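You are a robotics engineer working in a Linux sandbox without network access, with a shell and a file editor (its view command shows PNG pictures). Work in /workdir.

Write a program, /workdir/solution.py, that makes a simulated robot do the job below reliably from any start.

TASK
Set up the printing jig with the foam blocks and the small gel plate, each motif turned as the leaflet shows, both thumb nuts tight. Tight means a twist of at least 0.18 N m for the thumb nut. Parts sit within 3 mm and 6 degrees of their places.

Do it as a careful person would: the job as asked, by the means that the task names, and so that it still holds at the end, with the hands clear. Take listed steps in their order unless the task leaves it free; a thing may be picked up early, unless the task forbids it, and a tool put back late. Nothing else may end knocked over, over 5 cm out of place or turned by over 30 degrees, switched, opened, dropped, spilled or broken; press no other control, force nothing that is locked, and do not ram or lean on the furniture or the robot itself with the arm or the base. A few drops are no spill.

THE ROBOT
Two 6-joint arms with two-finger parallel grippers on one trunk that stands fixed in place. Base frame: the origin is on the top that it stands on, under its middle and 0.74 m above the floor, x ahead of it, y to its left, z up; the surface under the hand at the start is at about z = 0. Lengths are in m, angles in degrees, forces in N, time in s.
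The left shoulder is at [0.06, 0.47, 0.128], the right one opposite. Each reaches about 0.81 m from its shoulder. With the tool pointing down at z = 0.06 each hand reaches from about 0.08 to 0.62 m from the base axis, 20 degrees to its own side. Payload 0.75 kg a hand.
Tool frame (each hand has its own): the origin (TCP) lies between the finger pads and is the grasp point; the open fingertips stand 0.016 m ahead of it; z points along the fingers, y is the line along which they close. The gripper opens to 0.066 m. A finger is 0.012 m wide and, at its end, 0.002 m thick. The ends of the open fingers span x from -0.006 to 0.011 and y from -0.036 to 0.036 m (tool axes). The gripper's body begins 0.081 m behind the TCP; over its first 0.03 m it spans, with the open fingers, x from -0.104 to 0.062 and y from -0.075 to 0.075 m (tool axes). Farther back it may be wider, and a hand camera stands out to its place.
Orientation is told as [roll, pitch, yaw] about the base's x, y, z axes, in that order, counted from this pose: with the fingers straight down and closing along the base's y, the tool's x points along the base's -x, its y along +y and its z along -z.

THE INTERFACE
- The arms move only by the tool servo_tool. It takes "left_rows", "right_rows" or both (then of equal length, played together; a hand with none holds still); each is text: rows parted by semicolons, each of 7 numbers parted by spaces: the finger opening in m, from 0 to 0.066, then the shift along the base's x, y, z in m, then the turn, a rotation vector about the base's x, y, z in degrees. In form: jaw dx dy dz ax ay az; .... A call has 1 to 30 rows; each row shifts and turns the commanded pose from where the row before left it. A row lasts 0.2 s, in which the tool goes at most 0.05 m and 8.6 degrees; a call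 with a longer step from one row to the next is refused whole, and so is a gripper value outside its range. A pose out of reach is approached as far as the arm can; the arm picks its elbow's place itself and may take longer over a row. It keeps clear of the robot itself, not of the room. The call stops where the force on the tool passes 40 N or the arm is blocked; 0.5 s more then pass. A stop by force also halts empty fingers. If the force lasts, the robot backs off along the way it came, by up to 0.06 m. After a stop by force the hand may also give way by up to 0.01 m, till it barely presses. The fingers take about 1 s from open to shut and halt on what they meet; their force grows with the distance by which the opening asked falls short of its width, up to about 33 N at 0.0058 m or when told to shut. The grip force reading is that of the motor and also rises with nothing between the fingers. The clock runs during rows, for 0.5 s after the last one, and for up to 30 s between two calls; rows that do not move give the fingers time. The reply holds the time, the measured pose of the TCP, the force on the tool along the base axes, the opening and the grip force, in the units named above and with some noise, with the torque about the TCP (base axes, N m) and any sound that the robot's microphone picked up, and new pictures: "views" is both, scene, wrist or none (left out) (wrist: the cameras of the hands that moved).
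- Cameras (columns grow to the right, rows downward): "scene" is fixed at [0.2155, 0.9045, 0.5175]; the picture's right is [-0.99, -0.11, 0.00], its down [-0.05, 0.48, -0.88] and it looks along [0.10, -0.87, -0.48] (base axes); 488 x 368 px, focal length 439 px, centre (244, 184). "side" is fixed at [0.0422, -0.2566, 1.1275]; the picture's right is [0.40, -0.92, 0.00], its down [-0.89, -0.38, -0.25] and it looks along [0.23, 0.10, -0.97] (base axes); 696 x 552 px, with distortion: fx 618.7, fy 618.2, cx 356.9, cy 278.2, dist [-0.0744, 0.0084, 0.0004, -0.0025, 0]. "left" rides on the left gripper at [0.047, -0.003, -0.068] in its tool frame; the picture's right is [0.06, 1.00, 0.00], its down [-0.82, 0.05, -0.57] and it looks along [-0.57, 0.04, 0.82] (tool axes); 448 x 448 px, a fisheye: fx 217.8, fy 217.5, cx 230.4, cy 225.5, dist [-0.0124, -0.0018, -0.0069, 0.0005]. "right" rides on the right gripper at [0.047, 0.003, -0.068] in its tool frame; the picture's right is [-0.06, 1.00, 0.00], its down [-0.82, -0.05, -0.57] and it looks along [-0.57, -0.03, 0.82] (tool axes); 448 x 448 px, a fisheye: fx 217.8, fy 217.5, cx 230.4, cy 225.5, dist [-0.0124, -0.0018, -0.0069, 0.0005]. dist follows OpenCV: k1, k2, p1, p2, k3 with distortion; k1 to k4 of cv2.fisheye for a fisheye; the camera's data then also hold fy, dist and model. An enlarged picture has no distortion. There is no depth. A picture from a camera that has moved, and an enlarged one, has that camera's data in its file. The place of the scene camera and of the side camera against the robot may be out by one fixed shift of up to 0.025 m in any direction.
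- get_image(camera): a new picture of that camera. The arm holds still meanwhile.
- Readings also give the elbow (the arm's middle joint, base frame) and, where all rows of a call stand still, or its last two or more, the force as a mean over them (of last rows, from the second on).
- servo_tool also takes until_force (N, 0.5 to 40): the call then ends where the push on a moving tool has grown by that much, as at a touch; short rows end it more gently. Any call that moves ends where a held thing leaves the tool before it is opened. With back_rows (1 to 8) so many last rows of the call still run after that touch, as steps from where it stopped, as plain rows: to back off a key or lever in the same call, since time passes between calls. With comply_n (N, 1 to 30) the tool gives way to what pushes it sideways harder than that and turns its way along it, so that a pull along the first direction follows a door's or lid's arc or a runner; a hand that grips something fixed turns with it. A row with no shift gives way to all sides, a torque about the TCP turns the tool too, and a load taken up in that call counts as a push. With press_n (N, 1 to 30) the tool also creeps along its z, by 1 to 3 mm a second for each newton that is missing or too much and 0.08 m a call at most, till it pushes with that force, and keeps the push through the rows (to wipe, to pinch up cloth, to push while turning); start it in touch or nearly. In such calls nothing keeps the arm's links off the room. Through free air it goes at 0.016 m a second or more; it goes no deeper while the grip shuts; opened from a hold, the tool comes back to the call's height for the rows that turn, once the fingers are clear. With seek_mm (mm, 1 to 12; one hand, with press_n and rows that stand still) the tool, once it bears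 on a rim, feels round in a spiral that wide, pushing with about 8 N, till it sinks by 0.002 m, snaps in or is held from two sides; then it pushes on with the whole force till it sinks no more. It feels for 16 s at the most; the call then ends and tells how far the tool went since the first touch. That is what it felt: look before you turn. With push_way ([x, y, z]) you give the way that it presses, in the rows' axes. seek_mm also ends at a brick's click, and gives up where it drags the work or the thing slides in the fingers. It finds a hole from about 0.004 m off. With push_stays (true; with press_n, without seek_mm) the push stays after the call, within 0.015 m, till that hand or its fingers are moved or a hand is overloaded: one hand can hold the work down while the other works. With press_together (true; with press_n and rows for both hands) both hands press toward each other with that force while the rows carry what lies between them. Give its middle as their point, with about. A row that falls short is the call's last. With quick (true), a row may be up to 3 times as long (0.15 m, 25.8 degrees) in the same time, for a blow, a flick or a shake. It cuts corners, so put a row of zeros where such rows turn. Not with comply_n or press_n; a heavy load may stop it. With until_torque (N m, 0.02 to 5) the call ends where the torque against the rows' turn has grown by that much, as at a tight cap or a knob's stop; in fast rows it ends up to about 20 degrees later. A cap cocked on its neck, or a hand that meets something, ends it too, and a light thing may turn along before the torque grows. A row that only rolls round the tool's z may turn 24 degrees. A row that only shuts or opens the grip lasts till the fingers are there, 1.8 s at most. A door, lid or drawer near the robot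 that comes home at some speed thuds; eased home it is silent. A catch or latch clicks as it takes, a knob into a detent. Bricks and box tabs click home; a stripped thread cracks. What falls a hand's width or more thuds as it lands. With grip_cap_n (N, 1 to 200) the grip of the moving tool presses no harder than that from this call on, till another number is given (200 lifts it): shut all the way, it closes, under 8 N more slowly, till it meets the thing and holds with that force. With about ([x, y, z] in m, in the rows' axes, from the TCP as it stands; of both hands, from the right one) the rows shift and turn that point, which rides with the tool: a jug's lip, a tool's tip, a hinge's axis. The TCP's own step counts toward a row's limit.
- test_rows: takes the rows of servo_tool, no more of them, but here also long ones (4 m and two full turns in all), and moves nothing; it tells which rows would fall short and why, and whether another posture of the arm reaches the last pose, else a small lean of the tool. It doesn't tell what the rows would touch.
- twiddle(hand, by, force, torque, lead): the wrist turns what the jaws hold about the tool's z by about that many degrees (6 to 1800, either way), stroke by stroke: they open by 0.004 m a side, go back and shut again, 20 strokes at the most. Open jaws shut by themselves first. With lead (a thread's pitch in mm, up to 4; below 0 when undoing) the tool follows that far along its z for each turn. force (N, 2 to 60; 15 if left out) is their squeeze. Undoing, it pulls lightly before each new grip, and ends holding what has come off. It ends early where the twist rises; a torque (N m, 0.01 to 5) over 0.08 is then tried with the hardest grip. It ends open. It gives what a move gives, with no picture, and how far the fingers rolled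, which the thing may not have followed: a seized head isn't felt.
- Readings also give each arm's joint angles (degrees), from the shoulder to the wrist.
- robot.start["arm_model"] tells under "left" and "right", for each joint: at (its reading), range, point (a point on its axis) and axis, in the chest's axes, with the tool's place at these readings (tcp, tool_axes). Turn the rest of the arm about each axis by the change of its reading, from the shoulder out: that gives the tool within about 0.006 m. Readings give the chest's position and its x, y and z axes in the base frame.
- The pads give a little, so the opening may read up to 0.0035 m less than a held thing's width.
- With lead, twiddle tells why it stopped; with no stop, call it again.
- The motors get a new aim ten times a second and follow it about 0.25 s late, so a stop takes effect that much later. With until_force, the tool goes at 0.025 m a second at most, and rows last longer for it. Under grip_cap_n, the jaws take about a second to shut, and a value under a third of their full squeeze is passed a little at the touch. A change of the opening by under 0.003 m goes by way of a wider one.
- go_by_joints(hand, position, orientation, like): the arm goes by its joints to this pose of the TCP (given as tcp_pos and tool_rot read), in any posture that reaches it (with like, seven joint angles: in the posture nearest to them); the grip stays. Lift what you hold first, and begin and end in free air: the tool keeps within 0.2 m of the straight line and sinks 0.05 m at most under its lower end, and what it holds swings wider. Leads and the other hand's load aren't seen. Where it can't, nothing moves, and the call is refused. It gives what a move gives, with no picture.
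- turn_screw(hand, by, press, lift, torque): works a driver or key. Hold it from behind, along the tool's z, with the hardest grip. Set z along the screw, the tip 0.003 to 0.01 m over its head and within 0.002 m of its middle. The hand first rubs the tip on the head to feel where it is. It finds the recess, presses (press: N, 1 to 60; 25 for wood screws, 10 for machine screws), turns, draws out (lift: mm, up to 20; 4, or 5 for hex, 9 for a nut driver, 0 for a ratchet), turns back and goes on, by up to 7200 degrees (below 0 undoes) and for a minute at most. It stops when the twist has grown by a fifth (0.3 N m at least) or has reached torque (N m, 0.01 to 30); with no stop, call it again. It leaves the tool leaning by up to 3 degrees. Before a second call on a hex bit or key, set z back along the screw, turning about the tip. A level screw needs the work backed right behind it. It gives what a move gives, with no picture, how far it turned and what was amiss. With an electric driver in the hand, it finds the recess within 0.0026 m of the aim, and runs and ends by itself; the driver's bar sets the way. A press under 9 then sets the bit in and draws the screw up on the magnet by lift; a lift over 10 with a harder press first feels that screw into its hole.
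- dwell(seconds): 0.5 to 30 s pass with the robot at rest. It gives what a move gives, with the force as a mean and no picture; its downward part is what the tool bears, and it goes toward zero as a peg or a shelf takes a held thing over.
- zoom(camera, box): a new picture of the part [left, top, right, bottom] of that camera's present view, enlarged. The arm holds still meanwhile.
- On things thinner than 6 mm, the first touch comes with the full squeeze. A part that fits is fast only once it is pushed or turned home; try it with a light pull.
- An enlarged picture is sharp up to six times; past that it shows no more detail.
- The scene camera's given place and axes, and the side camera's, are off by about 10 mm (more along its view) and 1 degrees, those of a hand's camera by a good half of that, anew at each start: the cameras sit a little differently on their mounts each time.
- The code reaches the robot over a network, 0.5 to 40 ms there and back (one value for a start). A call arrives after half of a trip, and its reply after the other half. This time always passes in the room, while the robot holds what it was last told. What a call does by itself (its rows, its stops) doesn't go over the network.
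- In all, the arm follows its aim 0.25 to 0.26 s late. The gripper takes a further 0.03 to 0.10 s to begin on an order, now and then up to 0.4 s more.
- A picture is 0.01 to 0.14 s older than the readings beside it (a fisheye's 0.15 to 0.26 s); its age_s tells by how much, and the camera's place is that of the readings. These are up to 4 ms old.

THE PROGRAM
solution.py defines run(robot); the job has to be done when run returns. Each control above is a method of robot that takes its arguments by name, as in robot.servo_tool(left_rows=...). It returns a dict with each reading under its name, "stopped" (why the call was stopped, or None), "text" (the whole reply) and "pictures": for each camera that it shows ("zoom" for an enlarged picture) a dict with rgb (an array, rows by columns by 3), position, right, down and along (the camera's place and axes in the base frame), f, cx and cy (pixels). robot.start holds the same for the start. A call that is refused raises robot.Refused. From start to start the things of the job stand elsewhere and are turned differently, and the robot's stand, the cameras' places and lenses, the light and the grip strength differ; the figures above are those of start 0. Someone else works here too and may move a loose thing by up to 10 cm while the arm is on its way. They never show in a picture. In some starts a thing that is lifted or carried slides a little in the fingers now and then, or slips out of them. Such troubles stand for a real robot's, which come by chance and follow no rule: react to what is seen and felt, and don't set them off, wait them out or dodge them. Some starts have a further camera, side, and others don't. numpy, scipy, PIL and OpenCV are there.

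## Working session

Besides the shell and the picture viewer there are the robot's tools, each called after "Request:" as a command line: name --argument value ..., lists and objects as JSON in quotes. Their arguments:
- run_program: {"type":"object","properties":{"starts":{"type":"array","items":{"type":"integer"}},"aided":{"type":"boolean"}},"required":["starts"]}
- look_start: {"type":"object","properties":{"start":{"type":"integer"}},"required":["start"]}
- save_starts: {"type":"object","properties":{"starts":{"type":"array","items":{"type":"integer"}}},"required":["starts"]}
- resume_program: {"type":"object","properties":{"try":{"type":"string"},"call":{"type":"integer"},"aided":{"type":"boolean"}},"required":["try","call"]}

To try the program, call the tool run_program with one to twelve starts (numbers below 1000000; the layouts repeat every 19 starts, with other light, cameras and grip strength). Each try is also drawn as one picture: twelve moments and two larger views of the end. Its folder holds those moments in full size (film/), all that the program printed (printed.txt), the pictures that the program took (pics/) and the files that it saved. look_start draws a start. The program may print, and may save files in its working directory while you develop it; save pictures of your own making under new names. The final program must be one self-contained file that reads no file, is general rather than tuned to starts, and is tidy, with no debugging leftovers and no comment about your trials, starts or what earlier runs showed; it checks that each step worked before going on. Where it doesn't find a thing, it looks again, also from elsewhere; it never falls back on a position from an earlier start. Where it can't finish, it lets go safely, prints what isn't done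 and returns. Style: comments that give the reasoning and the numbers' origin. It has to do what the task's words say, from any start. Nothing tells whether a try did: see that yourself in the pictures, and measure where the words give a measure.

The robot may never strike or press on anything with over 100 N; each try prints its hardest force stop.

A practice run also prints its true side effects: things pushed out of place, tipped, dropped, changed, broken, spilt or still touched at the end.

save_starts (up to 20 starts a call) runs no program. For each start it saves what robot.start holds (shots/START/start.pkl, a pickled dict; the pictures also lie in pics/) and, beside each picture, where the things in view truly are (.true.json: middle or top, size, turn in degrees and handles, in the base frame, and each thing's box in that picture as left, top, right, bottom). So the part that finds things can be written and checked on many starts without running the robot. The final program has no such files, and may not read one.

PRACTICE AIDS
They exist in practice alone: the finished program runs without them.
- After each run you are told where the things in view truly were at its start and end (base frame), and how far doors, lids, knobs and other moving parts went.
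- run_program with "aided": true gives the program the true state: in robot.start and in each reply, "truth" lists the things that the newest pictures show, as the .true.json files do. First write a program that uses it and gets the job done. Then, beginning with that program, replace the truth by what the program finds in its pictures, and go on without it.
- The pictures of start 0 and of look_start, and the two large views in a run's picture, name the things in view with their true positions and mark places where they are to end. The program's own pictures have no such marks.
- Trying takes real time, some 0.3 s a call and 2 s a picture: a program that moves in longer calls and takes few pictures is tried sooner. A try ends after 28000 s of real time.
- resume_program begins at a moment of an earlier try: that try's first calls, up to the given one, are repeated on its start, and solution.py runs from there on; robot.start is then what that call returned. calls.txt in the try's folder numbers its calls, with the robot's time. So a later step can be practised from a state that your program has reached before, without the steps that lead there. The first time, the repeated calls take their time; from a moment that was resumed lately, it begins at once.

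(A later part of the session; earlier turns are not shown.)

```bash
cd /workdir; cat src/60_scene* src/65_plan*
```

```text
# ---------------------------------------------------------------- the scene

TIP = np.array([3.5, 0, 16]) * MM  # the middle of the fingers' ends, in the tool frame


def finger_points():
    """Points over the lower part of a finger. It is 2 mm thick at its end and flares outward by 24 degrees."""
    return np.array([(x, y, 16 - up) for up in (0, 4, 8, 14, 22, 32, 45)
                     for x in np.linspace(-2 - 0.37 * up, 9.5 + 0.2 * up, 4) for y in (0.1 * up, 2.2 + 0.44 * up)]) * MM


FINGER_POINTS = finger_points()
# The fingers' carriages, the camera, the gripper's body and the wrist, each with 6 mm to spare.
HAND_POINTS = np.vstack([grid(np.array(box) * MM + (-6 * MM, 6 * MM), 30 * MM) for box in (
    ((-26, 25), (-60, 60), (-75, -41)), ((30, 72), (-22, 22), (-90, -60)),
    ((-104, 62), (-75, 75), (-111, -81)), ((-40, 40), (-40, 40), (-240, -130)))])


def around(T, reach):
    return T[0, 3] - reach, T[0, 3] + reach, T[1, 3] - reach, T[1, 3] + reach


class Scene:
    """What is known of where things are."""

    def __init__(self):
        self.parts = make_parts()
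        self.jig = self.parts['jig']
        self.fitted = []  # the parts that sit in the jig
        self.set_board((0.42, 0.0))

    def set_board(self, middle):
        self.board, self.fixed = np.array(middle), fixtures(middle)

    def others(self, *but):
        return self.fixed + [(p.shape, p.T) for p in self.parts.values() if p.T is not None and p not in but]

    def ground(self, P):
        return BOARD_Z * (np.abs(P[..., :2] - self.board) < (0.27, 0.46)).all(-1)

    def grounds(self, part, near):
        """The heights at which a part may lie about there: on the board, or on the jig and what sits in it."""
        if part is self.jig or np.linalg.norm(near - self.jig.T[:2, 3]) > 0.2:
            return (BOARD_Z,)
        return BOARD_Z, JIG_Z - 6 * MM, JIG_Z + 10 * MM

    def room_beside(self, P, *but):
        """How far, up to 25 mm, the points stay from everything on the table."""
        least = 25 * MM
        for shape, T in self.others(*but):
            local = apply(inv(T), P)
            near = ((local > shape.low - 25 * MM) & (local < shape.high + 25 * MM)).all(1)
            if near.any():
                least = min(least, shape.distance(local[near]).min())
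        return least

    def room(self, P, *but):
        return min((P[:, 2] - self.ground(P)).min(), self.room_beside(P, *but))

    def arm_room(self, arm, T, opening, *but):
        """The room that an arm has at a tool pose. Near its shoulder, its upper arm leans back toward the wall."""
        q = joints_at(arm.hand, T)
        upper_end = SHOULDER[arm.hand] + rz(q[0]) @ ry(q[1]) @ (0, 0, UPPER_ARM[2])
        points = [apply(T, np.vstack(both_fingers(FINGER_POINTS, opening) + [HAND_POINTS])), upper_end - (0, 0.055, 0)]
        return self.room(np.vstack(points), *but)

    def put(self, part, T):
        """Note a part's pose; what sits in the jig goes along with it."""
        if part is self.jig and part.T is not None:
            for other in self.fitted:
                other.T = other.T if other.T is None else T @ inv(part.T) @ other.T
        part.T = T

    def lock(self):
        """From now on the fitted parts count as parts of the jig, and so help to find it."""
        jig = self.jig
        for part in self.fitted:
            if part.T is not None:
                jig.shape, part.T = jig.shape.joined(part.shape, np.array(SEATS[part.name]) * MM), None
            if part.name == 'frame':  # it covers the jig, which is from then on recognised by it
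                jig.colour, jig.marks, jig.period, jig.outline = part.colour, part.marks, part.period, part.outline
                jig.postures = [shift(z=-PLATE)]

    def locate(self, view, part, doubt=spread(4, 3, 3, 3)):
        """Find a part where it was, or as far off as somebody may have moved it. Tells whether it is found."""
        others = self.others(part)
        found = part.refine(view, part.T, doubt, others)
        fits = [found] if found.share > part.good and found.seen > min(part.least, 45) else []
        if not fits or found.share < part.good + 0.08 or part.name in NUTS:
            say('  doubt', part.name, found.seen, found.share)  #DBG
            fits += part.search(view, around(part.T, 0.13), others, self.grounds(part, part.T[:2, 3]))
        found = max(fits, key=lambda f: f.merit, default=None)
        log('locate', part.name, part.T, found and (found.T, found.seen, found.share))  #DBG
        if found:
            self.put(part, found.T)
        return found is not None

    def review(self, view, part):
        """See what lies close to a part now; it may have been moved there from up to 0.1 m away."""
        for other in self.parts.values():
            near = part.size + other.size + 0.02
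            if other not in [part, self.jig] + self.fitted and (
                    other.T is None or np.linalg.norm((other.T - part.T)[:2, 3]) < near + 0.11):
                for found in other.search(view, around(part.T, near), self.others(other), count=1):
                    if found.share > other.good + 0.1:
                        say('review found', other.name, found.T[:3, 3] / MM, found.share, other.T is not None and other.T[:3, 3] / MM)  #DBG
                        other.T = found.T


# ---------------------------------------------------------------- choosing grasps

class Handling:
    """How a part is gripped: across its width at a point of its top (mm), with the fingers' ends one of depths below
    it, the hand turned by one of turns (at 0 the fingers close along the part's y) and pitched by one of pitches."""

    def __init__(self, width, depths, turns, point=(0, 0, 0), force=18, pitches=range(-30, 31, 10), pitch_cost=0.12):
        self.width, self.depths, self.turns, self.point = width * MM, depths, turns, np.array(point) * MM
        self.force, self.pitches, self.pitch_cost = force, pitches, pitch_cost


# A seated block stands 10 mm out of its pocket. Beside a neighbour it is held by its top 5 mm and let drop that far.
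HANDLING = {name: Handling(40, (13, 8.5, 5), (0, 90, 180, 270)) for name in BLOCKS}
HANDLING['bar'] = Handling(16, (13, 5.5), (90, 270))
HANDLING['gel'] = Handling(56, (16, 10.5), (90, 270), (0, 0, 8.5))
HANDLING['frame'] = Handling(14, (14,), (0, 180), (0, 70, 18), 33, range(-40, 41, 10))
# A pitched hand swings the wrist round as it turns a nut, and so allows only short strokes.
HANDLING['nut'] = HANDLING['other nut'] = Handling(25, (8,), range(0, 360, 30), (0, 0, 0), 33, range(-20, 21, 5), 3)
TUMBLED = Handling(25, (4,), (), (0, 0, -5))  # a nut that doesn't stand is held by the middle of its knob

HOVER = 32 * MM  # how far over a grasp the hand stops to look
REGRIP = 25  # the cost of putting a part down on the way; one unit is about a millimetre of lost room


class Grasp:
    """The tool's pose G in a part's frame. The hand may pitch about the line along which the fingers close."""

    def __init__(self, scene, arm, part, handling, turn, pitch, depth):
        self.scene, self.arm, self.part, self.pitch = scene, arm, part, pitch
        self.width, self.force = handling.width, handling.force
        R = rz(turn * DEG) @ DOWN @ ry(pitch * DEG)
        self.G = pose(R, handling.point - R @ (TIP - depth * MM * UP))
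        self.cost = handling.pitch_cost * abs(pitch) + 0.5 * (handling.depths[0] - depth)
        self.label = (arm.hand, turn, pitch, depth)  #DBG

    def carried(self):
        """The part's pose while it is held."""
        return self.arm.tool @ inv(self.G)

    def room(self, T, opening):
        return self.scene.arm_room(self.arm, T @ self.G, opening, self.part)

    def strain(self, T):
        """The cost of working at this pose of the part, which grows as the arm stretches; inf if out of reach."""
        tool = T @ self.G
        if not (self.arm.reaches(tool) and self.arm.reaches(raised(tool, HOVER + 5 * MM))):
            return np.inf
        q = joints_at(self.arm.hand, raised(tool, HOVER)) / DEG
        return 0.012 * max(0, 58 - q[2]) ** 2 + 0.3 * max(0, abs(q[5]) - 155) + 0.3 * max(0, q[4] - 116)

    def taking(self, T):
        """The cost of gripping the part at T, and the opening to come with."""
        cost = self.cost + self.strain(T)
        for gap in (7, 4.5, 2.5) if cost < np.inf else ():
            opening = min(self.width + 2 * gap * MM, OPEN)
            room = min(self.room(raised(T, h), opening) for h in (0, 10 * MM, HOVER))
            if room > 1.5 * MM:
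                return cost + (7 - gap) + max(0, 4 - room / MM), opening
        return np.inf, None

    def drop(self, T, most=7.5 * MM):
        """How far over T the part must be let go for the hand to have room; inf if that is more than most."""
        return next((h for h in np.arange(0, most + 1e-6, 0.75 * MM)
                     if self.room(raised(T, h), self.width + 4 * MM) > 0.2 * MM), np.inf)

    def leaving(self, T, way=()):
        """The cost of leaving the part at T, to which it comes by these poses."""
        cost = max(self.strain(step) for step in (T, *way))
        return cost + self.drop(T) / MM if cost < np.inf else cost

    def stroke(self, T):
        """The turns, 4 degrees apart, of the longest clockwise stroke that this grasp allows on a nut at T."""
        turns = np.arange(0, -720, -6)
        free = [self.arm.reaches(raised(P @ self.G, 20 * MM)) and self.room(P, self.width + 12 * MM) > 2 * MM
                for P in (T @ pose(rz(a * DEG)) for a in turns[:60])]
        best = run = []
        for turn, ok in zip(turns, free * 2):  # the wrist's stops always leave a gap
            run = run + [turn] if ok else []
            best = max(best, run, key=len)
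        return [pose(rz(a * DEG)) for a in range(best[0], best[-1] - 1, -4)] if best else []


def all_grasps(scene, arms, part, turns=None):
    handling = HANDLING[part.name]
    return [Grasp(scene, arm, part, handling, turn, pitch, depth) for arm in arms for turn in turns or handling.turns
            for pitch in handling.pitches for depth in handling.depths]


def free_spots(scene, part, near):
    """Level poses with room all round, where both arms reach; those closest to near come first."""
    points = part.shape.points()
    lowest = points[points[:, 2] < part.shape.low[2] + MM]
    places = ground_grid((0.1, 0.5, -0.3, 0.3), 0, 0.02)[..., :2].reshape(-1, 2)
    for x, y in sorted(places, key=lambda xy: np.linalg.norm(xy - near)):
        for yaw in np.arange(0, part.period or 1, 45 * DEG):
            ground = scene.ground(apply(flat(x, y, 0, yaw), lowest * 1.2 + np.sign(lowest) * 8 * MM))
            T = flat(x, y, ground[0] - part.shape.low[2], yaw)
            # Not across the board's edge; and a nut may roll a little.
            if ground.min() == ground.max() and scene.room_beside(apply(T, lowest), part) > (18 if part.period else 24) * MM:
                yield T


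def spins(part, T):
    """The poses in which the part looks as it does at T."""
    return [T @ pose(rz(turn)) for turn in np.arange(0, 2 * np.pi - 0.01, part.period or 30 * DEG)]


def plan_righting(scene, arms, part):
    """For a nut that has tumbled: the grasp, and the pose to leave it in, as upright as the hand can pitch it.

    The hand's body lets it pitch by about 40 degrees each way, so a nut on its top takes two rounds."""
    level = np.arctan2(part.T[2, 1], part.T[2, 0]) / DEG  # the turn at which the fingers close level
    grasps = [(abs(pitch), turn, Grasp(scene, arm, part, TUMBLED, turn, pitch, 4))
              for arm in arms for turn in level + np.arange(0, 360, 30) for pitch in range(-180, 180, 5)
              if abs(part.T[2, :3] @ rz(turn * DEG)[:, 1]) < 0.15]
    grasps = [(pitch + 0.5 * g.taking(part.T)[0], turn, g) for pitch, turn, g in grasps if (part.T @ g.G)[2, 2] < -0.7]
    cost, turn, grasp = min(grasps, key=lambda e: e[0])
    spots = list(islice(free_spots(scene, part, (0.3, -0.25)), 12)) if cost < np.inf else []
    for tilt in sorted(range(-180, 180, 5), key=abs):
        lying = shift(z=part.shape.low[2]) @ resting(part.shape, ry(tilt * DEG) @ rz(-turn * DEG))
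        poses = [T @ lying for spot in spots for T in spins(part, spot)] if (lying @ grasp.G)[2, 2] < -0.7 else []
        for T in sorted(poses, key=grasp.strain):
            if grasp.strain(T) < 10 and grasp.drop(T, 0) == 0:
                say('plan righting', grasp.label, tilt_of(part.T) / DEG, tilt, T[:3, 3] / MM)  #DBG
                return grasp, T, False
    raise Setback(f'no grasp stands the {part.name} up')


def endings(scene, arms, grasps, goal, way):
    """Each way to leave a part at its goal, to which it comes by these steps: its cost, grasp and pose."""
    part = grasps[0].part
    if part.name not in NUTS:
        return [(g.leaving(T, [goal @ step @ inv(goal) @ T for step in way]), g, T) for g in grasps for T in spins(part, goal)]
    # A nut is round, so grasps that differ by a turn allow the same stroke. The first must start the thread.
    strokes = {(g.arm, g.pitch): 4 * len(g.stroke(raised(goal, 6 * MM))) for g in all_grasps(scene, arms, part, turns=(0,))}
    return [((360 - strokes[g.arm, g.pitch]) / 8 if strokes[g.arm, g.pitch] > 70 else np.inf, g, goal) for g in grasps]


def plan(scene, arms, part, goal, way):
    """The grasp, the pose to bring the part to, and whether that is the goal or a spot to grip it anew at."""
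    if part.name in NUTS and tilt_of(part.T) > 22 * DEG:
        return plan_righting(scene, arms, part)
    taking = {g: g.taking(part.T)[0] for g in all_grasps(scene, arms, part)}
    ends = sorted(endings(scene, arms, list(taking), goal, way), key=lambda e: -e[0])
    options = [(taking[g] + cost, g, T, True) for cost, g, T in ends]
    firsts = sorted((g for g in taking if taking[g] < np.inf), key=taking.get)[:12]
    seconds = {g: cost for cost, g, _ in ends if cost < np.inf}
    if firsts and seconds and min(o[0] for o in options) > REGRIP + taking[firsts[0]] + ends[-1][0]:
        options += islice(relays(scene, {g: taking[g] for g in firsts}, seconds, goal), 30)
    cost, grasp, T, final = min(options, key=lambda o: o[0])
    if cost == np.inf:
        raise Setback(f'no grasp brings the {part.name} to its place')
    say('plan', part.name, grasp.label, cost, final or T[:3, 3] / MM)  #DBG
    return grasp, T, final


def relays(scene, firsts, seconds, goal):
    """Ways to put a part down with one grasp and take it up with another; the grasps come with their costs."""
    part = next(iter(firsts)).part
    for spot in free_spots(scene, part, goal[:2, 3]):
        first, T = min(((g, T) for g in firsts for T in spins(part, spot)), key=lambda e: firsts[e[0]] + e[0].strain(e[1]))
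        second = min(seconds, key=lambda g: seconds[g] + g.cost + g.strain(T))
        cost = REGRIP + firsts[first] + first.leaving(T) + second.taking(T)[0] + seconds[second]
        if cost < np.inf:
            yield cost, first, T, False
```

```bash
cd /workdir; cat src/70_moves* src/90_main*
```

```text
# ---------------------------------------------------------------- looking, carrying, gripping

PARK = {'left': pose(DOWN, (0.28, 0.47, 0.2)), 'right': pose(DOWN, (0.28, -0.47, 0.2))}
# Points that each arm surveys; the first four of each cover the work area, and the later ones serve a second search.
SURVEY = {'left': ((0.42, 0.06), (0.44, 0.35), (0.22, 0.36), (0.18, 0.08), (0.33, 0.2), (0.35, 0.52), (0.35, -0.08)),
          'right': ((0.43, -0.17), (0.44, -0.45), (0.24, -0.46), (0.18, -0.2), (0.35, -0.32), (0.12, -0.05))}


class Worker:
    """The two arms at the table. One works at a time, while the other waits out of the way."""

    def __init__(self, robot):
        self.robot, self.scene = robot, Scene()
        self.arms = [Arm(robot, hand) for hand in ('left', 'right')]
        self.busy = list(self.arms)
        self.held = self.source = None  # the Grasp in which the working hand holds a part, and where that lay

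    def use(self, arm):
        for other in self.busy:
            if other is not arm:
                self.travel(other, PARK[other.hand], OPEN)
        self.busy = [arm] if arm else []

    def room_at(self, arm, T, jaw=None):
        """The room that the arm and its load have at a tool pose."""
        if not self.held:
            return self.scene.arm_room(arm, T, OPEN if jaw is None else max(jaw, arm.width))
        part = self.held.part
        load = apply(T @ inv(self.held.G), part.hull)
        # A part may have been moved unseen, so loads keep over the height of the parts anyway.
        return min(self.scene.arm_room(arm, T, arm.width, part), self.scene.room(load, part), load[:, 2].min() - JIG_Z)

    def routes(self, arm, start, goal):
        """Stops for ways up, across and down, the lowest first: what slips out should not fall far."""
        shoulder = SHOULDER[arm.hand]
        middle = unit(sum(unit((T[:3, 3] - shoulder) * (1, 1, 0)) for T in (start, goal)))
        heights = min(start[2, 3], goal[2, 3]) + np.array([0, 15, 30, 45, 60, 80, 110, 150]) * MM
        # Far out or close in, the arm may have no room to turn the hand; it then does so at a middling reach.
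        for reach in (None, 0.42, 0.33):
            for height in heights:
                A, B = (raised(T, max(0, height - T[2, 3])) for T in (start, goal))
                via = reach and np.r_[(shoulder + reach * middle)[:2], max(A[2, 3], B[2, 3])]
                yield [A, B] if reach is None else [A, pose(A[:3, :3], via), pose(B[:3, :3], via), B]

    def travel(self, arm, goal, jaw=None):
        start, best = arm.tool, (-np.inf, None)
        for stops in self.routes(arm, start, goal):
            ways = [arm.way(A, B) for A, B in zip([start] + stops, stops + [goal])]
            if None not in ways:
                room = min(self.room_at(arm, T, jaw) for T in stops[:1] + sum(ways[1:-1], []))
                best = max(best, (room, stops), key=lambda b: b[0])
                if room > 10 * MM:
                    break
        if best[0] < min(3 * MM, self.room_at(arm, start, jaw) - MM):
            raise Setback(f'the {arm.hand} arm has no clear way to {np.round(goal[:3, 3], 3)}')
        arm.go(*best[1], goal, jaw=jaw, pace=(30 if self.held else 42) * MM)

    def look_at(self, arm, point, distance, roll=0, lean=0, tilt=0):
        for T in arm.vantages(np.array(point), distance, roll, lean, tilt):
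            if self.room_at(arm, T) > 15 * MM:
                self.use(arm)
                self.travel(arm, T, OPEN)
                return arm.look()
        raise Setback(f'the {arm.hand} camera cannot get over {np.round(point, 2)}')

    def calibrate(self):
        """Measure each camera's place, its white and its arm's joint errors; this also finds the jig.

        Returns the pictures of the jig and those of the table."""
        jig, sightings, shots = self.scene.jig, [], ([], [])
        for arm in self.arms:
            picture = self.robot.start['pictures'][arm.hand]
            arm.white = board_colour(arm.view(picture))
            if arm.find_mount(picture) < 0.7:  # something dark was behind the fingers
                self.look_at(arm, (0.35, 0.2 * np.sign(SHOULDER[arm.hand][1]), 0), 0.2)
                arm.find_mount(arm.picture)
        mounts = {arm: arm.mount for arm in self.arms}
        for arm in self.arms:
            good = 0
            for roll, lean, tilt, distance in CALIBRATION_VIEWS * 2:
                aim = (0.3, -0.04, JIG_Z) if jig.T is None else jig.T[:3, 3]
                try:
                    view = self.look_at(arm, aim, distance, roll, lean, tilt)
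                except Setback:
                    continue
                shots[roll == 0].append((arm, arm.q, view))
                found = jig.search(view, WORK_AREA, [], doubt=spread(4, 4, 12, 8))
                if found:
                    sightings.append((arm, arm.q, inv(view.eye) @ found[0].T))
                    jig.T, misfits = solve_errors(self.arms, mounts, sightings, found[0].T)
                    good = sum(s[0] is arm and misfit < 3 for s, misfit in zip(sightings, misfits))
                if good == len(CALIBRATION_VIEWS):
                    break
            if good < 4:
                raise Setback('the jig is not to be found')
            say('calibrated', arm.hand, len(misfits), misfits.max(), arm.offsets / DEG, jig.T[:3, 3] / MM, yaw_of(jig.T) / DEG)  #DBG
            for x, y in SURVEY[arm.hand][:4]:
                with suppress(Setback):  # what is missed here is searched for later
                    view = self.look_at(arm, (x, y, 0.02), 0.21)
                    shots[1].append((arm, arm.q, view))
        for arm, q, view in shots[0] + shots[1]:
            view.eye = tool_at(arm.hand, q + arm.offsets) @ arm.mount
        return [[view for _, _, view in group] for group in shots]

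    def spot(self, views, part, grounds=(BOARD_Z,)):
        """Take the clearest sighting of a part in these pictures. Tells whether there is one."""
        others = self.scene.others(part)
        found = [(f.share - np.linalg.norm(f.T[:3, 3] - view.eye[:3, 3]), f) for view in views
                 for f in part.search(view, WORK_AREA, others, grounds, count=2 if part.period else 5)]
        if found:
            self.scene.put(part, max(found, key=lambda f: f[0])[1].T)
        say('spot', part.name, len(found), found and (part.T[:3, 3] / MM, round(yaw_of(part.T) / DEG), round(tilt_of(part.T) / DEG), round(max(found, key=lambda f: f[0])[1].share, 2)))  #DBG
        return bool(found)

    def survey(self):
        of_jig, of_table = self.calibrate()
        self.scene.set_board(find_board(of_jig + of_table))
        say('board', self.scene.board / MM)  #DBG
        # Coloured parts come first, so that their dark motifs and shadows aren't taken for the dark parts.
        for name in ('frame', *BLOCKS, 'gel', 'bar', *NUTS):
            self.spot(of_table, self.scene.parts[name])

    def seek(self, part, near):
        """Search for a part: from three sides about where it was last, then over the whole table, twice.

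        Returns the picture that shows it."""
        nearest = min(self.arms, key=lambda arm: np.linalg.norm(SHOULDER[arm.hand][:2] - near) - 0.15 * (arm in self.busy))
        places = sorted(((arm, xy) for arm in self.arms for xy in SURVEY[arm.hand]),
                        key=lambda p: (p[0] is not nearest, np.linalg.norm(p[1] - near)))
        looks = [(nearest, near, roll) for roll in (0, 90, -90)] + [(*p, roll) for roll in (0, 110) for p in places]
        for arm, xy, roll in looks:
            try:
                view = self.look_at(arm, (*xy, 0.02), max(0.14, 1.4 * part.size), roll)
            except Setback:
                continue
            if self.spot([view], part, self.scene.grounds(part, np.array(xy))):
                return view
        raise Setback(f'the {part.name} is not to be found')

    def pick(self, part, goal, way):
        """Grip a part so that it can be brought to its goal, or nearer. Returns the rest of the plan."""
        scene = self.scene
        for _ in range(6):
            if part.T is None:
                self.seek(part, goal[:2, 3])
            try:
                grasp, target, final = plan(scene, self.arms, part, goal, way)
            except Setback:  # it, or something beside it, may not lie as was thought
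                scene.review(self.seek(part, part.T[:2, 3]), part)
                grasp, target, final = plan(scene, self.arms, part, goal, way)
            arm, before = grasp.arm, part.T
            self.use(arm)
            self.travel(arm, raised(part.T @ grasp.G, HOVER), OPEN)
            view = arm.look()
            if not scene.locate(view, part):
                self.seek(part, before[:2, 3])
                continue
            part.T = part.turned_like(part.T, before)
            if part.name in NUTS and tilt_of(part.T) < 12 * DEG:  # it stands level; the picture tells that less well
                part.T = flat(*part.T[:3, 3], yaw_of(part.T))
            scene.review(view, part)
            opening, moved = grasp.taking(part.T)[1], untwist(inv(before) @ part.T)
            say('seen', part.name, moved[:3] / DEG, moved[3:] / MM, 'tilt', tilt_of(part.T) / DEG, 'z', part.T[2, 3] / MM, opening)  #DBG
            if opening and np.linalg.norm(moved[3:]) < 15 * MM and np.linalg.norm(moved[:3]) < 20 * DEG:
                self.close_on(grasp, opening)
                # The fingers square and centre the part; only along their faces it stays as it lay.
                grasp.G = grasp.G @ twist(untwist(inv(part.T @ grasp.G) @ arm.tool) * (0, 1, 0, 1, 0, 1))
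                self.held, self.source = grasp, part.T
                return target, final
        raise Setback(f'the {part.name} does not stay where it is seen')

    def close_on(self, grasp, opening):
        """Come down from over a part and shut the fingers on it."""
        arm, T = grasp.arm, grasp.part.T @ grasp.G
        arm.go(arm.over(T, 18 * MM), jaw=opening, pace=10 * MM, rest=2)
        arm.go(T, pace=6 * MM, free=False)
        if arm.tool[2, 3] - T[2, 3] < 4.5 * MM:  # else a finger has landed on something
            arm.settle(T, 1.7 * MM, TIP)
            arm.grip(0, grip_cap_n=grasp.force)
        say('grip', untwist(inv(T) @ arm.tool)[3:] / MM, 'width', arm.width / MM)  #DBG
        if not -4.5 * MM < arm.width - grasp.width < 2 * MM:
            self.let_go(arm, opening)
            raise Setback(f'the fingers did not close on the {grasp.part.name}')

    def let_go(self, arm, opening):
        """Open the fingers where the hand stands, and draw it up."""
        if self.held:
            self.held.part.T, self.held = self.held.carried(), None
        arm.grip(min(opening, OPEN))
        self.lift(arm, HOVER)

    def lift(self, arm, height, jaw=None):
        """Go straight up, as far toward that height as the arm reaches."""
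        ends = (raised(arm.tool, h) for h in np.linspace(height, 0, 9))
        arm.go(next((T for T in ends if arm.way(arm.tool, T)), arm.tool), jaw=jaw, pace=12 * MM)

    def check_hold(self, view):
        """See how the part sits in the fingers. It can tilt only about the line along which they close."""
        grasp, part = self.held, self.held.part
        if grasp.arm.width < grasp.width - 6 * MM:
            raise Setback(f'the {part.name} slipped out of the fingers')
        doubt = spread(1, 2, 2.5, 2.5)
        doubt[:2] += (1 if part.name in NUTS else 5) * DEG * np.abs(grasp.G[:2, 1])
        found = part.refine(view, grasp.carried(), doubt, (), 8)
        slid = untwist(inv(grasp.carried()) @ found.T)  #DBG
        say('hold', part.name, found.seen, found.share, slid[:3] / DEG, slid[3:] / MM, 'tip in part', apply(inv(found.T) @ grasp.arm.tool, TIP) / MM, 'w', grasp.arm.width / MM)  #DBG
        log('hold', part.name, grasp.carried(), (found.T, found.seen, found.share))  #DBG
        part.T, grasp.G = found.T, inv(found.T) @ grasp.arm.tool

    def set_down(self, spot):
        grasp, arm = self.held, self.held.arm
        self.travel(arm, raised(spot, 20 * MM) @ grasp.G)
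        self.check_hold(arm.look())
        arm.go(raised(spot, min(grasp.drop(spot), 8 * MM) - 1.5 * MM) @ grasp.G, pace=6 * MM, free=False)
        self.let_go(arm, grasp.width + 12 * MM)
        grasp.part.T = spot

    def free_hand(self):
        """After a setback: put down what the hand still holds, or find what it has lost."""
        grasp = self.held
        if grasp is None:
            return
        arm, part = grasp.arm, grasp.part
        arm.grip(0)
        if arm.width < grasp.width - 6 * MM:
            near, part.T, self.held = arm.tool[:2, 3], None, None
            self.seek(part, near)
            return
        spots = (T for spot in free_spots(self.scene, part, arm.tool[:2, 3]) for T in spins(part, spot))
        self.set_down(next((T for T in spots if grasp.leaving(T) < 10), self.source))

    def finish(self):
        """Leave the hands empty and out of the way."""
        with suppress(Setback):
            self.free_hand()
        if self.held:  # there is no better place for it: lower it onto whatever is below
            arm, part = self.held.arm, self.held.part
            with suppress(Setback):
                while self.scene.room(apply(self.held.carried(), part.hull), part) > 3 * MM:
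                    before = arm.tool[2, 3]
                    arm.go(raised(arm.tool, -5 * MM), free=False)
                    if before - arm.tool[2, 3] < MM:
                        break
            self.let_go(arm, OPEN)
        self.use(None)


def run(robot):
    job = Job(robot)
    job = Job(Counted(robot))  #DBG
    try:
        job.survey()
        for name in SEATS:
            dump(job)  #DBG
            job.fit_part(job.scene.parts[name])
    except (Setback, robot.Refused) as trouble:
        missing = [name for name in SEATS if job.scene.parts[name] not in job.scene.fitted]
        print(f'Not done: {", ".join(missing)}. Stopped at the {missing[0]}: {trouble}.')
    try:
        job.finish()
    except (Setback, robot.Refused) as trouble:
        print(f'The hands could not be parked: {trouble}.')
    say('END')  #DBG
```

```bash
cd /workdir; cat src/75_fitting*; cat dev/dbg.py; cat build.py
```

```text
# ---------------------------------------------------------------- fitting the parts into the jig

# Each part's place in the jig (mm), in the leaflet's order: blocks row by row from the studs, bar, gel, frame, nuts.
SEATS = {'tree': (-18.4, 29.2, 10.5), 'heart': (-58.5, 29.2, 10.5), 'fish': (-18.4, -10.9, 10.5),
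         'house': (-58.5, -10.9, 10.5), 'boat': (-18.4, -51, 10.5), 'moon': (-58.5, -51, 10.5),
         'bar': (-86.4, -11, 10.5), 'gel': (58.5, -11, 3.5), 'frame': (0, 0, 8),
         'nut': (80, 72, 24), 'other nut': (-80, 72, 24)}

# The ways in, as (x, y, z in mm from the seat, lean about x and y in degrees). The pockets leave 0.7 mm of play,
# less than the arm's tremor; so each part comes in with room to spare and is pushed against its neighbours or the
# walls. The arm is soft: a command 3 mm beyond them presses with about 1 N.
WALL_WAY = ((-3, -3, 24), (-3, -3, 6), (-3, 3, 6), (4, 2, 6), (2, 2, -2))
ROW_WAY = ((-3, -3, 24), (-3, -3, 13.5), (-3, 3, 13.5), (-3, 3, 5), (4, 1, 5), (2, 0, -2))
NOOK_WAY = ((-3, -3, 24), (-3, -3, 13.5), (-3, 3, 13.5), (4, 2.5, 13.5), (2, 2, -2))
WAYS_IN = {'tree': WALL_WAY, 'heart': WALL_WAY, 'fish': WALL_WAY, 'house': NOOK_WAY, 'boat': ROW_WAY, 'moon': NOOK_WAY,
           'bar': ((-4, 0, 24), (-4, 0, 13.5), (4, 0, 13.5), (2, 0, -2)),
           # The gel plate dips one corner into its pocket, then that whole long edge, and then the rest.
           'gel': ((-4, -3, 22, -2.5, 6), (-4, -3, 11.5, -2.5, 6), (-4, 4, 11.5, -2.5, 6), (-4, 2.5, 8, 0, 6),
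                   (5, 1.5, 8, 0, 6), (4.5, 1, 2.5, 0, 3.5), (2, 1, -2)),
           # The frame would hide the jig; so it first stops aside, where the edge with the studs shows.
           'frame': ((0, -40, 26), (0, 0, 26), (0, 0, 19), (0, 0, 8), (0, 0, -6))}

# Points of each part's top (mm) at which a finger presses it home and feels how high it lies.
TOUCH_POINTS = {'bar': ((0, -45, 0), (0, 45, 0)), 'gel': ((0, -45, 8.5), (0, 45, 8.5)),
                'frame': ((-57, 72, 0), (57, 72, 0), (16, -55, 0)), **{name: ((0, 0, 2),) for name in BLOCKS}}

START_OF_THREAD = 6 * MM  # how far over its seat a nut rests on the stud's tip
# Twists on a nut (N m). Seated, it takes 0.0065 more for each degree. TIGHT is the 0.18 asked for, with a margin
# for the reading's noise of 0.04; the fingers begin to slip at about 0.3.
DRAGGING, TIGHT = 0.07, 0.26


def waypoint(x, y, z, about_x=0, about_y=0):
    return pose(rx(about_x * DEG) @ ry(about_y * DEG), np.array([x, y, z]) * MM)


class Job(Worker):
    def seat(self, part):
        return self.scene.jig.T @ shift(*np.array(SEATS[part.name]) * MM)

    def misplacement(self, part, T):
        """The twist from the part's seat to its pose T."""
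        return untwist(inv(self.seat(part)) @ part.turned_like(T, self.seat(part)))

    def find_jig(self, arm, view):
        """Take the jig's pose from this picture, or else from higher up. Tells whether hand and jig are as they were."""
        scene, jig, before = self.scene, self.scene.jig, self.scene.jig.T
        scene.put(jig, flat(*before[:2, 3], JIG_Z, yaw_of(before)))
        if scene.locate(view, jig, spread(0.7, 1, 2.5, 1.5)):
            return np.linalg.norm((jig.T - before)[:2, 3]) < 8 * MM
        for _ in range(2):
            self.lift(arm, 60 * MM)
            if scene.locate(arm.look(), jig):
                return False
        self.free_hand()
        self.seek(jig, jig.T[:2, 3])
        raise Setback('the jig was not where it had been')

    def poke(self, *points):
        """Lead the end of the shut fingers down to the first point and on through the others, and up again.

        The points are in the jig's frame and may lie within what is touched. Returns where the end got to."""
        jig, options = self.scene.jig.T, []
        for arm in self.arms:
            for turn in range(0, 360, 90):
                for pitch in (0, -12, 12, -25, 25):
                    R = jig[:3, :3] @ rz(turn * DEG) @ DOWN @ ry(pitch * DEG)
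                    poses = [pose(R, p - R @ TIP) for p in apply(jig, points)]
                    poses = [raised(poses[0], 24 * MM)] + poses
                    if all(map(arm.reaches, poses)) and self.scene.arm_room(arm, poses[0], 0) > 0:
                        turning = np.linalg.norm(rotvec(R.T @ arm.tool[:3, :3]))
                        options.append((abs(pitch) + 40 * (arm not in self.busy) + 5 * turning, arm, poses))
        if not options:
            raise Setback('no hand reaches into the jig')
        _, arm, poses = min(options, key=lambda o: o[0])
        self.use(arm)
        self.travel(arm, poses[0], 0)
        for T in poses[1:]:
            arm.go(T, pace=5 * MM, free=False)
        end = apply(inv(jig) @ arm.tool, TIP) - 5 * MM * abs(arm.tool[2, 0]) * UP  # pitched, a corner touches first
        say('  poke', np.array(points[-1]) / MM, '->', end / MM)  #DBG
        self.lift(arm, 20 * MM)
        return end

    def press_home(self, part):
        """Press on a part's top. Returns by how much it stays too high."""
        points = (np.array(TOUCH_POINTS[part.name]) + SEATS[part.name]) * MM
        return max(self.poke(p - 6 * MM * UP)[2] - p[2] for p in points)

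    def nudge(self, part, side):
        """Push a part to its seat from one side, given as an axis of the jig."""
        half = np.abs(side) @ part.shape.high
        edge = apply(inv(self.scene.jig.T) @ part.turned_like(part.T, self.seat(part)), half * side - 5 * MM * UP)
        end = np.array(SEATS[part.name]) * MM + half * side
        self.poke(edge + 10 * MM * side, np.r_[end[:2], edge[2]])

    def wiggle(self, T, radius):
        """Rub the held part round its pose T in a circle, rocking it about the vertical, so that it finds its way in."""
        circle = [flat(radius * np.cos(a), radius * np.sin(a), 0, 0.4 * DEG * radius / MM * np.sin(2 * a))
                  for a in np.arange(0, 361, 30) * DEG]
        self.held.arm.follow([T @ step @ self.held.G for step in circle + [np.eye(4)]], free=False)

    def held_height(self):
        return self.misplacement(self.held.part, self.held.carried())[5]

    def lead_in(self, turn):
        """Lead the held part along its way in. Returns how far over its seat the fingers let it get."""
        grasp, arm, part = self.held, self.held.arm, self.held.part
        way = [waypoint(*point) @ turn for point in WAYS_IN[part.name]]
        for _ in range(3):
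            self.travel(arm, self.seat(part) @ way[0] @ grasp.G)
            view = arm.look()
            self.check_hold(view)
            self.find_jig(arm, view)
            off = untwist(inv(self.seat(part) @ way[0]) @ grasp.carried())
            if np.linalg.norm(off[3:]) < 6 * MM and np.linalg.norm(off[:3]) < 3 * DEG:
                break
        else:
            self.travel(arm, self.seat(part) @ way[0] @ grasp.G)
        seat = self.seat(part)
        drop = grasp.drop(seat @ turn, 9.5 * MM)
        if drop == np.inf:
            raise Setback(f'the {part.name} sits too deep in the fingers')
        for T in way[1:]:
            arm.go(seat @ raised(T, max(0, drop - 5 * MM - T[2, 3]) if drop else 0) @ grasp.G, pace=4 * MM, free=False)
            e = untwist(inv(seat) @ grasp.carried() @ inv(turn))  #DBG
            say('  at', T[:3, 3] / MM, '->', e[3:] / MM, e[:3] / DEG, 'drop', drop / MM)  #DBG
        return drop

    def insert(self, turn):
        """Put the held part into its seat, as deep as the fingers let it, and let it go."""
        for _ in range(4):
            deep_enough = self.lead_in(turn) + 3 * MM
            for radius in (1.5 * MM, 2.5 * MM, 3.5 * MM):
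                if self.held_height() > deep_enough:
                    say('  wiggle', self.held_height() / MM)  #DBG
                    self.wiggle(raised(self.seat(self.held.part) @ turn, self.held_height() - 6 * MM), radius)
            if self.held_height() < deep_enough:
                break
        self.let_go(self.held.arm, self.held.width + 4 * MM)

    def bed(self, part):
        """Check that a part sits in its place, and help it in if it nearly does. Tells whether it sits."""
        for attempt in range(4):
            arm = self.busy[0]
            if attempt:
                self.lift(arm, 20 * MM, OPEN)
            view = arm.look()
            found = self.scene.locate(view, part)
            if part.name != 'frame':  # which hides the jig
                self.find_jig(arm, view)
            if not found:
                self.seek(part, part.T[:2, 3])
            below = min(0, self.misplacement(part, part.T)[5])
            if found:  # it can't lie below its seat: the picture has then misjudged how far away it is
                ray = part.T[:3, 3] - view.eye[:3, 3]
                part.T = shift(*(-below * ray / min(ray[2], -0.6 * np.linalg.norm(ray)))) @ part.T
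            off = self.misplacement(part, part.T)
            say('PLACED', part.name, off[3:] / MM, off[:3] / DEG)  #DBG
            aside, high, tilt = np.abs(off[3:5]).max(), off[5], np.linalg.norm(off[:2])
            if max(aside, high) > 16 * MM or abs(off[2]) > 15 * DEG or tilt > 35 * DEG:
                return False
            # Blocks and the frame show their poses well; with one stud in its hole, the frame would tilt by 2.5 degrees.
            level = tilt < (4 if part.name in BLOCKS else 1.4) * DEG and abs(off[2]) < 4 * DEG
            if part.name not in ('bar', 'gel') and level and aside < 2.5 * MM and high < 3 * MM:
                return True
            # The others fill their places, so for them the height tells all.
            if aside < (2.5 if part.name in BLOCKS else 6) * MM and abs(off[2]) < 4 * DEG and self.press_home(part) < 2.8 * MM:
                return True
            if part.name == 'frame':  # it hangs on the studs, or lies beside them
                return False
            # Push from the side that stands out or rides up.
            lean = off[3:5] + 20 * MM * np.array([-off[1], off[0]])
            self.nudge(part, np.eye(3)[np.abs(lean).argmax()] * np.sign(lean[np.abs(lean).argmax()]))
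        return False

    def sight_stud(self, turn):
        """The held nut's seat, from one picture of nut and stud: the jig's pose gives it to a millimetre only."""
        grasp, arm, part = self.held, self.held.arm, self.held.part
        for aside in (16 * MM, 24 * MM, 20 * MM):  # right over it, the nut would hide the stud from the camera
            T = raised(self.seat(part) @ turn, 14 * MM) @ grasp.G
            beside = shift(*(-aside * unit(T[:3, 0] * (1, 1, 0)))) @ T
            self.travel(arm, arm.over(beside if arm.reaches(beside) else T, 6 * MM))
            view = arm.look()
            self.check_hold(view)
            if not self.find_jig(arm, view):
                continue
            found = fit_around(view, STUD, self.seat(part), spread(0.1, 0.1, 1.5, 0.3), 3, [(NUT, part.T)])
            say('stud', found.seen, found.share, self.misplacement(part, found.T)[3:] / MM)  #DBG
            log('stud', self.seat(part), (found.T, found.seen, found.share))  #DBG
            if found.seen > 15 and found.share > 0.55:
                return found.T
        return self.seat(part)

    def set_on_stud(self):
        """Set the held nut on its stud and start the thread. It is let go only when a light pull can't lift it."""
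        grasp, arm, part = self.held, self.held.arm, self.held.part
        turns = grasp.stroke(self.seat(part))
        # The hole takes the stud from about 1 mm off. Later tries aim off, most of all along the camera's view.
        for x, y in ((-0.7, 0), (-1.4, 0), (0, 0), (-0.7, 1), (-0.7, -1), (-2.2, 0), (1, 0), (-0.7, 0)) if turns else ():
            seat = self.sight_stud(turns[0])
            seat0 = seat  #DBG
            seat = shift(*((seat @ turns[0] @ grasp.G)[:3, :2] @ (x * MM, y * MM))) @ seat
            over = raised(seat @ turns[0], START_OF_THREAD + 4.5 * MM) @ grasp.G
            arm.go(raised(over, 5 * MM), over, pace=6 * MM)
            arm.settle(over, 0.6 * MM, TIP)
            w0 = ((grasp.carried() - seat0)[:3, 3] @ arm.tool[:3, :3] * (1, 1, -1)) / MM  #DBG
            arm.go(raised(over, -7.5 * MM), pace=3 * MM, free=False)
            w1 = ((grasp.carried() - seat0)[:3, 3] @ arm.tool[:3, :3] * (1, 1, -1)) / MM  #DBG
            self.turn_nut(grasp, seat, turns, START_OF_THREAD)
            w2 = ((grasp.carried() - seat0)[:3, 3] @ arm.tool[:3, :3] * (1, 1, -1)) / MM  #DBG
            before = arm.tool
            arm.go(raised(before, 7 * MM), pace=3 * MM, free=False)
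            say('ON STUD', x, y, w0, w1, w2, 'pull', (arm.tool - before)[2, 3] / MM, 'w', arm.width / MM)  #DBG
            if arm.tool[2, 3] - before[2, 3] < 3.5 * MM and arm.width > grasp.width - 6 * MM:
                self.let_go(arm, grasp.width + 12 * MM)
                return
        raise Setback(f'the {part.name} does not find its stud')

    def turn_nut(self, grasp, seat, turns, height):
        """One stroke with the fingers on the nut, which is that far over its seat. Tells whether it got tight."""
        arm = grasp.arm
        # The command keeps 3 mm under the nut, which sinks 1 mm a turn: that light push starts the thread.
        poses = [raised(seat @ T, height - 3 * MM - i * MM / 90) @ grasp.G for i, T in enumerate(turns)]
        i, twists = 0, [0, 0]
        while i < len(poses) - 1:
            # The twist is read every 24 degrees, and every 4 once the nut drags.
            before, i = i, min(i + (1 if twists[-1] > DRAGGING else 6), len(poses) - 1)
            arm.follow(poses[i:before:-2][::-1], free=False, rest=0)
            arm.roll_torques.append(arm.roll_torque)
            twists.append(arm.roll_torque - np.median(arm.roll_torques))  # most readings are of friction alone
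            (twists[-1] > DRAGGING or i % 42 == 0) and say('  turn', 4 * i, 'M %.3f net %.3f' % (arm.roll_torque, twists[-1]), 'q5', arm.q[5] / DEG, self.misplacement(grasp.part, grasp.carried())[3:] / MM, arm.width / MM)  #DBG
            # The second test is for a weak grip, which slips round the nut before it gives the full twist.
            if np.mean(twists[-2:]) > TIGHT or np.median(([0] * 9 + twists)[-9:]) > 0.8 * TIGHT:
                return True
        return False

    def screw(self, part):
        """Turn a nut on its stud till it is tight. Tells whether it is; if not, it is to be put on anew."""
        strokes = [(g, g.stroke(raised(self.seat(part), 4 * MM))) for g in all_grasps(self.scene, self.arms, part, turns=(0,))]
        grasp, turns = max(strokes, key=lambda s: len(s[1]) - 0.15 * s[0].cost + 5 * (s[0].arm in self.busy))
        say('screw', grasp.label, 4 * len(turns))  #DBG
        arm, height, tight, turned = grasp.arm, self.misplacement(part, part.T)[5], False, 0
        self.use(arm)
        while turns and turned < 12:  # the thread has 6 turns
            part.T = raised(self.seat(part) @ turns[-1 if tight else 0], height)
            self.travel(arm, arm.over(part.T @ grasp.G, HOVER), OPEN)
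            view = arm.look()
            if not self.find_jig(arm, view):
                raise Setback('the jig had to be found anew')
            if not self.scene.locate(view, part, spread(2, 1, 1.5, 2)):
                self.seek(part, part.T[:2, 3])
                self.use(arm)
                self.travel(arm, arm.over(self.seat(part) @ turns[0] @ grasp.G, HOVER), OPEN)
            off = self.misplacement(part, part.T)
            say('NUT', off[3:] / MM, off[:2] / DEG, 'expected', height / MM, tight)  #DBG
            height = off[5]
            if np.linalg.norm(off[3:5]) > 6 * MM or (turned > 4 and height > START_OF_THREAD - 1.5 * MM):
                return False  # it fell off, or the thread does not take
            if tight:
                if height < 2.5 * MM:
                    return True
                break
            part.T = raised(self.seat(part) @ turns[0], height)
            self.close_on(grasp, grasp.width + 12 * MM)
            try:
                tight = self.turn_nut(grasp, self.seat(part), turns, height)
            finally:
                self.let_go(arm, grasp.width + 12 * MM)
            turned, height = turned + len(turns) / 90, max(0, height - len(turns) / 90 * MM)
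        raise Setback(f'the {part.name} does not come down on the frame')

    def bring(self, part):
        """Pick a part up and take it to its place, or to where it can be gripped for that. Tells which."""
        target, final = self.pick(part, self.seat(part), [shift(x * MM, y * MM) for x, y, *_ in WAYS_IN.get(part.name, ())[:1]])
        if not final:
            self.set_down(target)
        elif part.name in NUTS:
            self.set_on_stud()
        else:
            self.insert(inv(self.seat(part)) @ target)
        return final

    def fit_part(self, part):
        scene, reason, astray = self.scene, 'it does not go in', True
        for _ in range(9):
            try:
                self.free_hand()
                if astray or part.T is None or np.abs(self.misplacement(part, part.T)[3:]).max() > 16 * MM:
                    astray = False
                    if not self.bring(part):
                        continue
                if self.screw(part) if part.name in NUTS else self.bed(part):
                    break
                astray = True
            except Setback as trouble:
                reason = trouble
                say('SETBACK', trouble)  #DBG
        else:
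            raise Setback(reason)
        scene.fitted.append(part)
        part.T = flat(*part.T[:2, 3], self.seat(part)[2, 3], yaw_of(part.T))
        if part.name in ('bar', 'gel', 'frame'):
            scene.lock()
import pickle, traceback
LOG = []


def log(kind, *items):
    def pack(x):
        if isinstance(x, dict) and 'rgb' in x:
            return dict(x, rgb=cv2.imencode('.png', x['rgb'])[1])
        return x.copy() if isinstance(x, np.ndarray) else x
    with open('log.pkl', 'ab') as f:
        pickle.dump((kind, CLOCK[0], CLOCK[1]) + tuple(pack(x) for x in items), f)


def say(*items):
    with open('say.txt', 'a') as f, np.printoptions(suppress=True, precision=2, linewidth=200):
        print(f'[{CLOCK[1]} {CLOCK[0]:.0f}s p{CLOCK[2]}]', *[f'{x:.2f}' if isinstance(x, float) else x for x in items], file=f)


CLOCK = [0, 0, 0]


class Counted:
    def __init__(self, robot):
        self.robot, self.start, self.Refused = robot, robot.start, robot.Refused

    def __getattr__(self, name):
        def call(**kw):
            r = getattr(self.robot, name)(**kw)
            CLOCK[0], CLOCK[1], CLOCK[2] = r.get('clock', CLOCK[0]), CLOCK[1] + 1, CLOCK[2] + (name in ('get_image', 'zoom'))
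            if r.get('truth'):
                log('truth', r['truth'])
            return r
        return call


def state_of(job):
    keep = ('offsets', 'mount', 'white', 'told_mount', 'command', 'side', 'unsure', 'jaw', 'q', 'width')
    return dict(clock=list(CLOCK), arms=[{k: getattr(a, k) for k in keep} for a in job.arms], board=job.scene.board,
                parts={n: p.T for n, p in job.scene.parts.items()}, fitted=[p.name for p in job.scene.fitted],
                busy=[a.hand for a in job.busy])


def restore(robot, path):
    S = pickle.load(open(path, 'rb'))
    job = Job.__new__(Job)
    job.robot, job.scene, job.held, job.arms = robot, Scene(), None, []
    for hand, d in zip(('left', 'right'), S['arms']):
        a = Arm.__new__(Arm)
        a.robot, a.hand, a.roll_torques = robot, hand, [0.09] * 3
        a.__dict__.update(d)
        job.arms.append(a)
    job.busy = [a for a in job.arms if a.hand in S['busy']]
    job.scene.set_board(S['board'])
    for n, T in S['parts'].items():
        job.scene.parts[n].T = T
    job.scene.fitted = [job.scene.parts[n] for n in S['fitted']]
    if 'bar' in S['fitted']:
        all_fitted = job.scene.fitted
        job.scene.fitted = [p for p in all_fitted if p.name not in NUTS]
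        for p in job.scene.fitted:
            p.T = np.eye(4)
        job.scene.lock()
        job.scene.fitted = all_fitted
    CLOCK[:] = S['clock']
    return job


def dump(job):
    pickle.dump(state_of(job), open(f'state_{len(job.scene.fitted)}_{CLOCK[1]}.pkl', 'wb'))
"""build.py [final | main.py]: joins src/*.py into solution.py"""
import glob,sys,re
arg=sys.argv[1] if len(sys.argv)>1 else None
files=sorted(glob.glob('/workdir/src/[0-8]*.py'))
files+=[arg] if arg and arg!='final' else sorted(glob.glob('/workdir/src/9*.py'))
text=''.join(open(f).read() for f in files)
if arg=='final':
    text=''.join(l for l in text.splitlines(True) if '#DBG' not in l)
else:
    text+='\n\n'+open('/workdir/dev/dbg.py').read()
compile(text,'solution.py','exec')
open('/workdir/solution.py','w').write(text);print(len(text.splitlines()),'lines')
```

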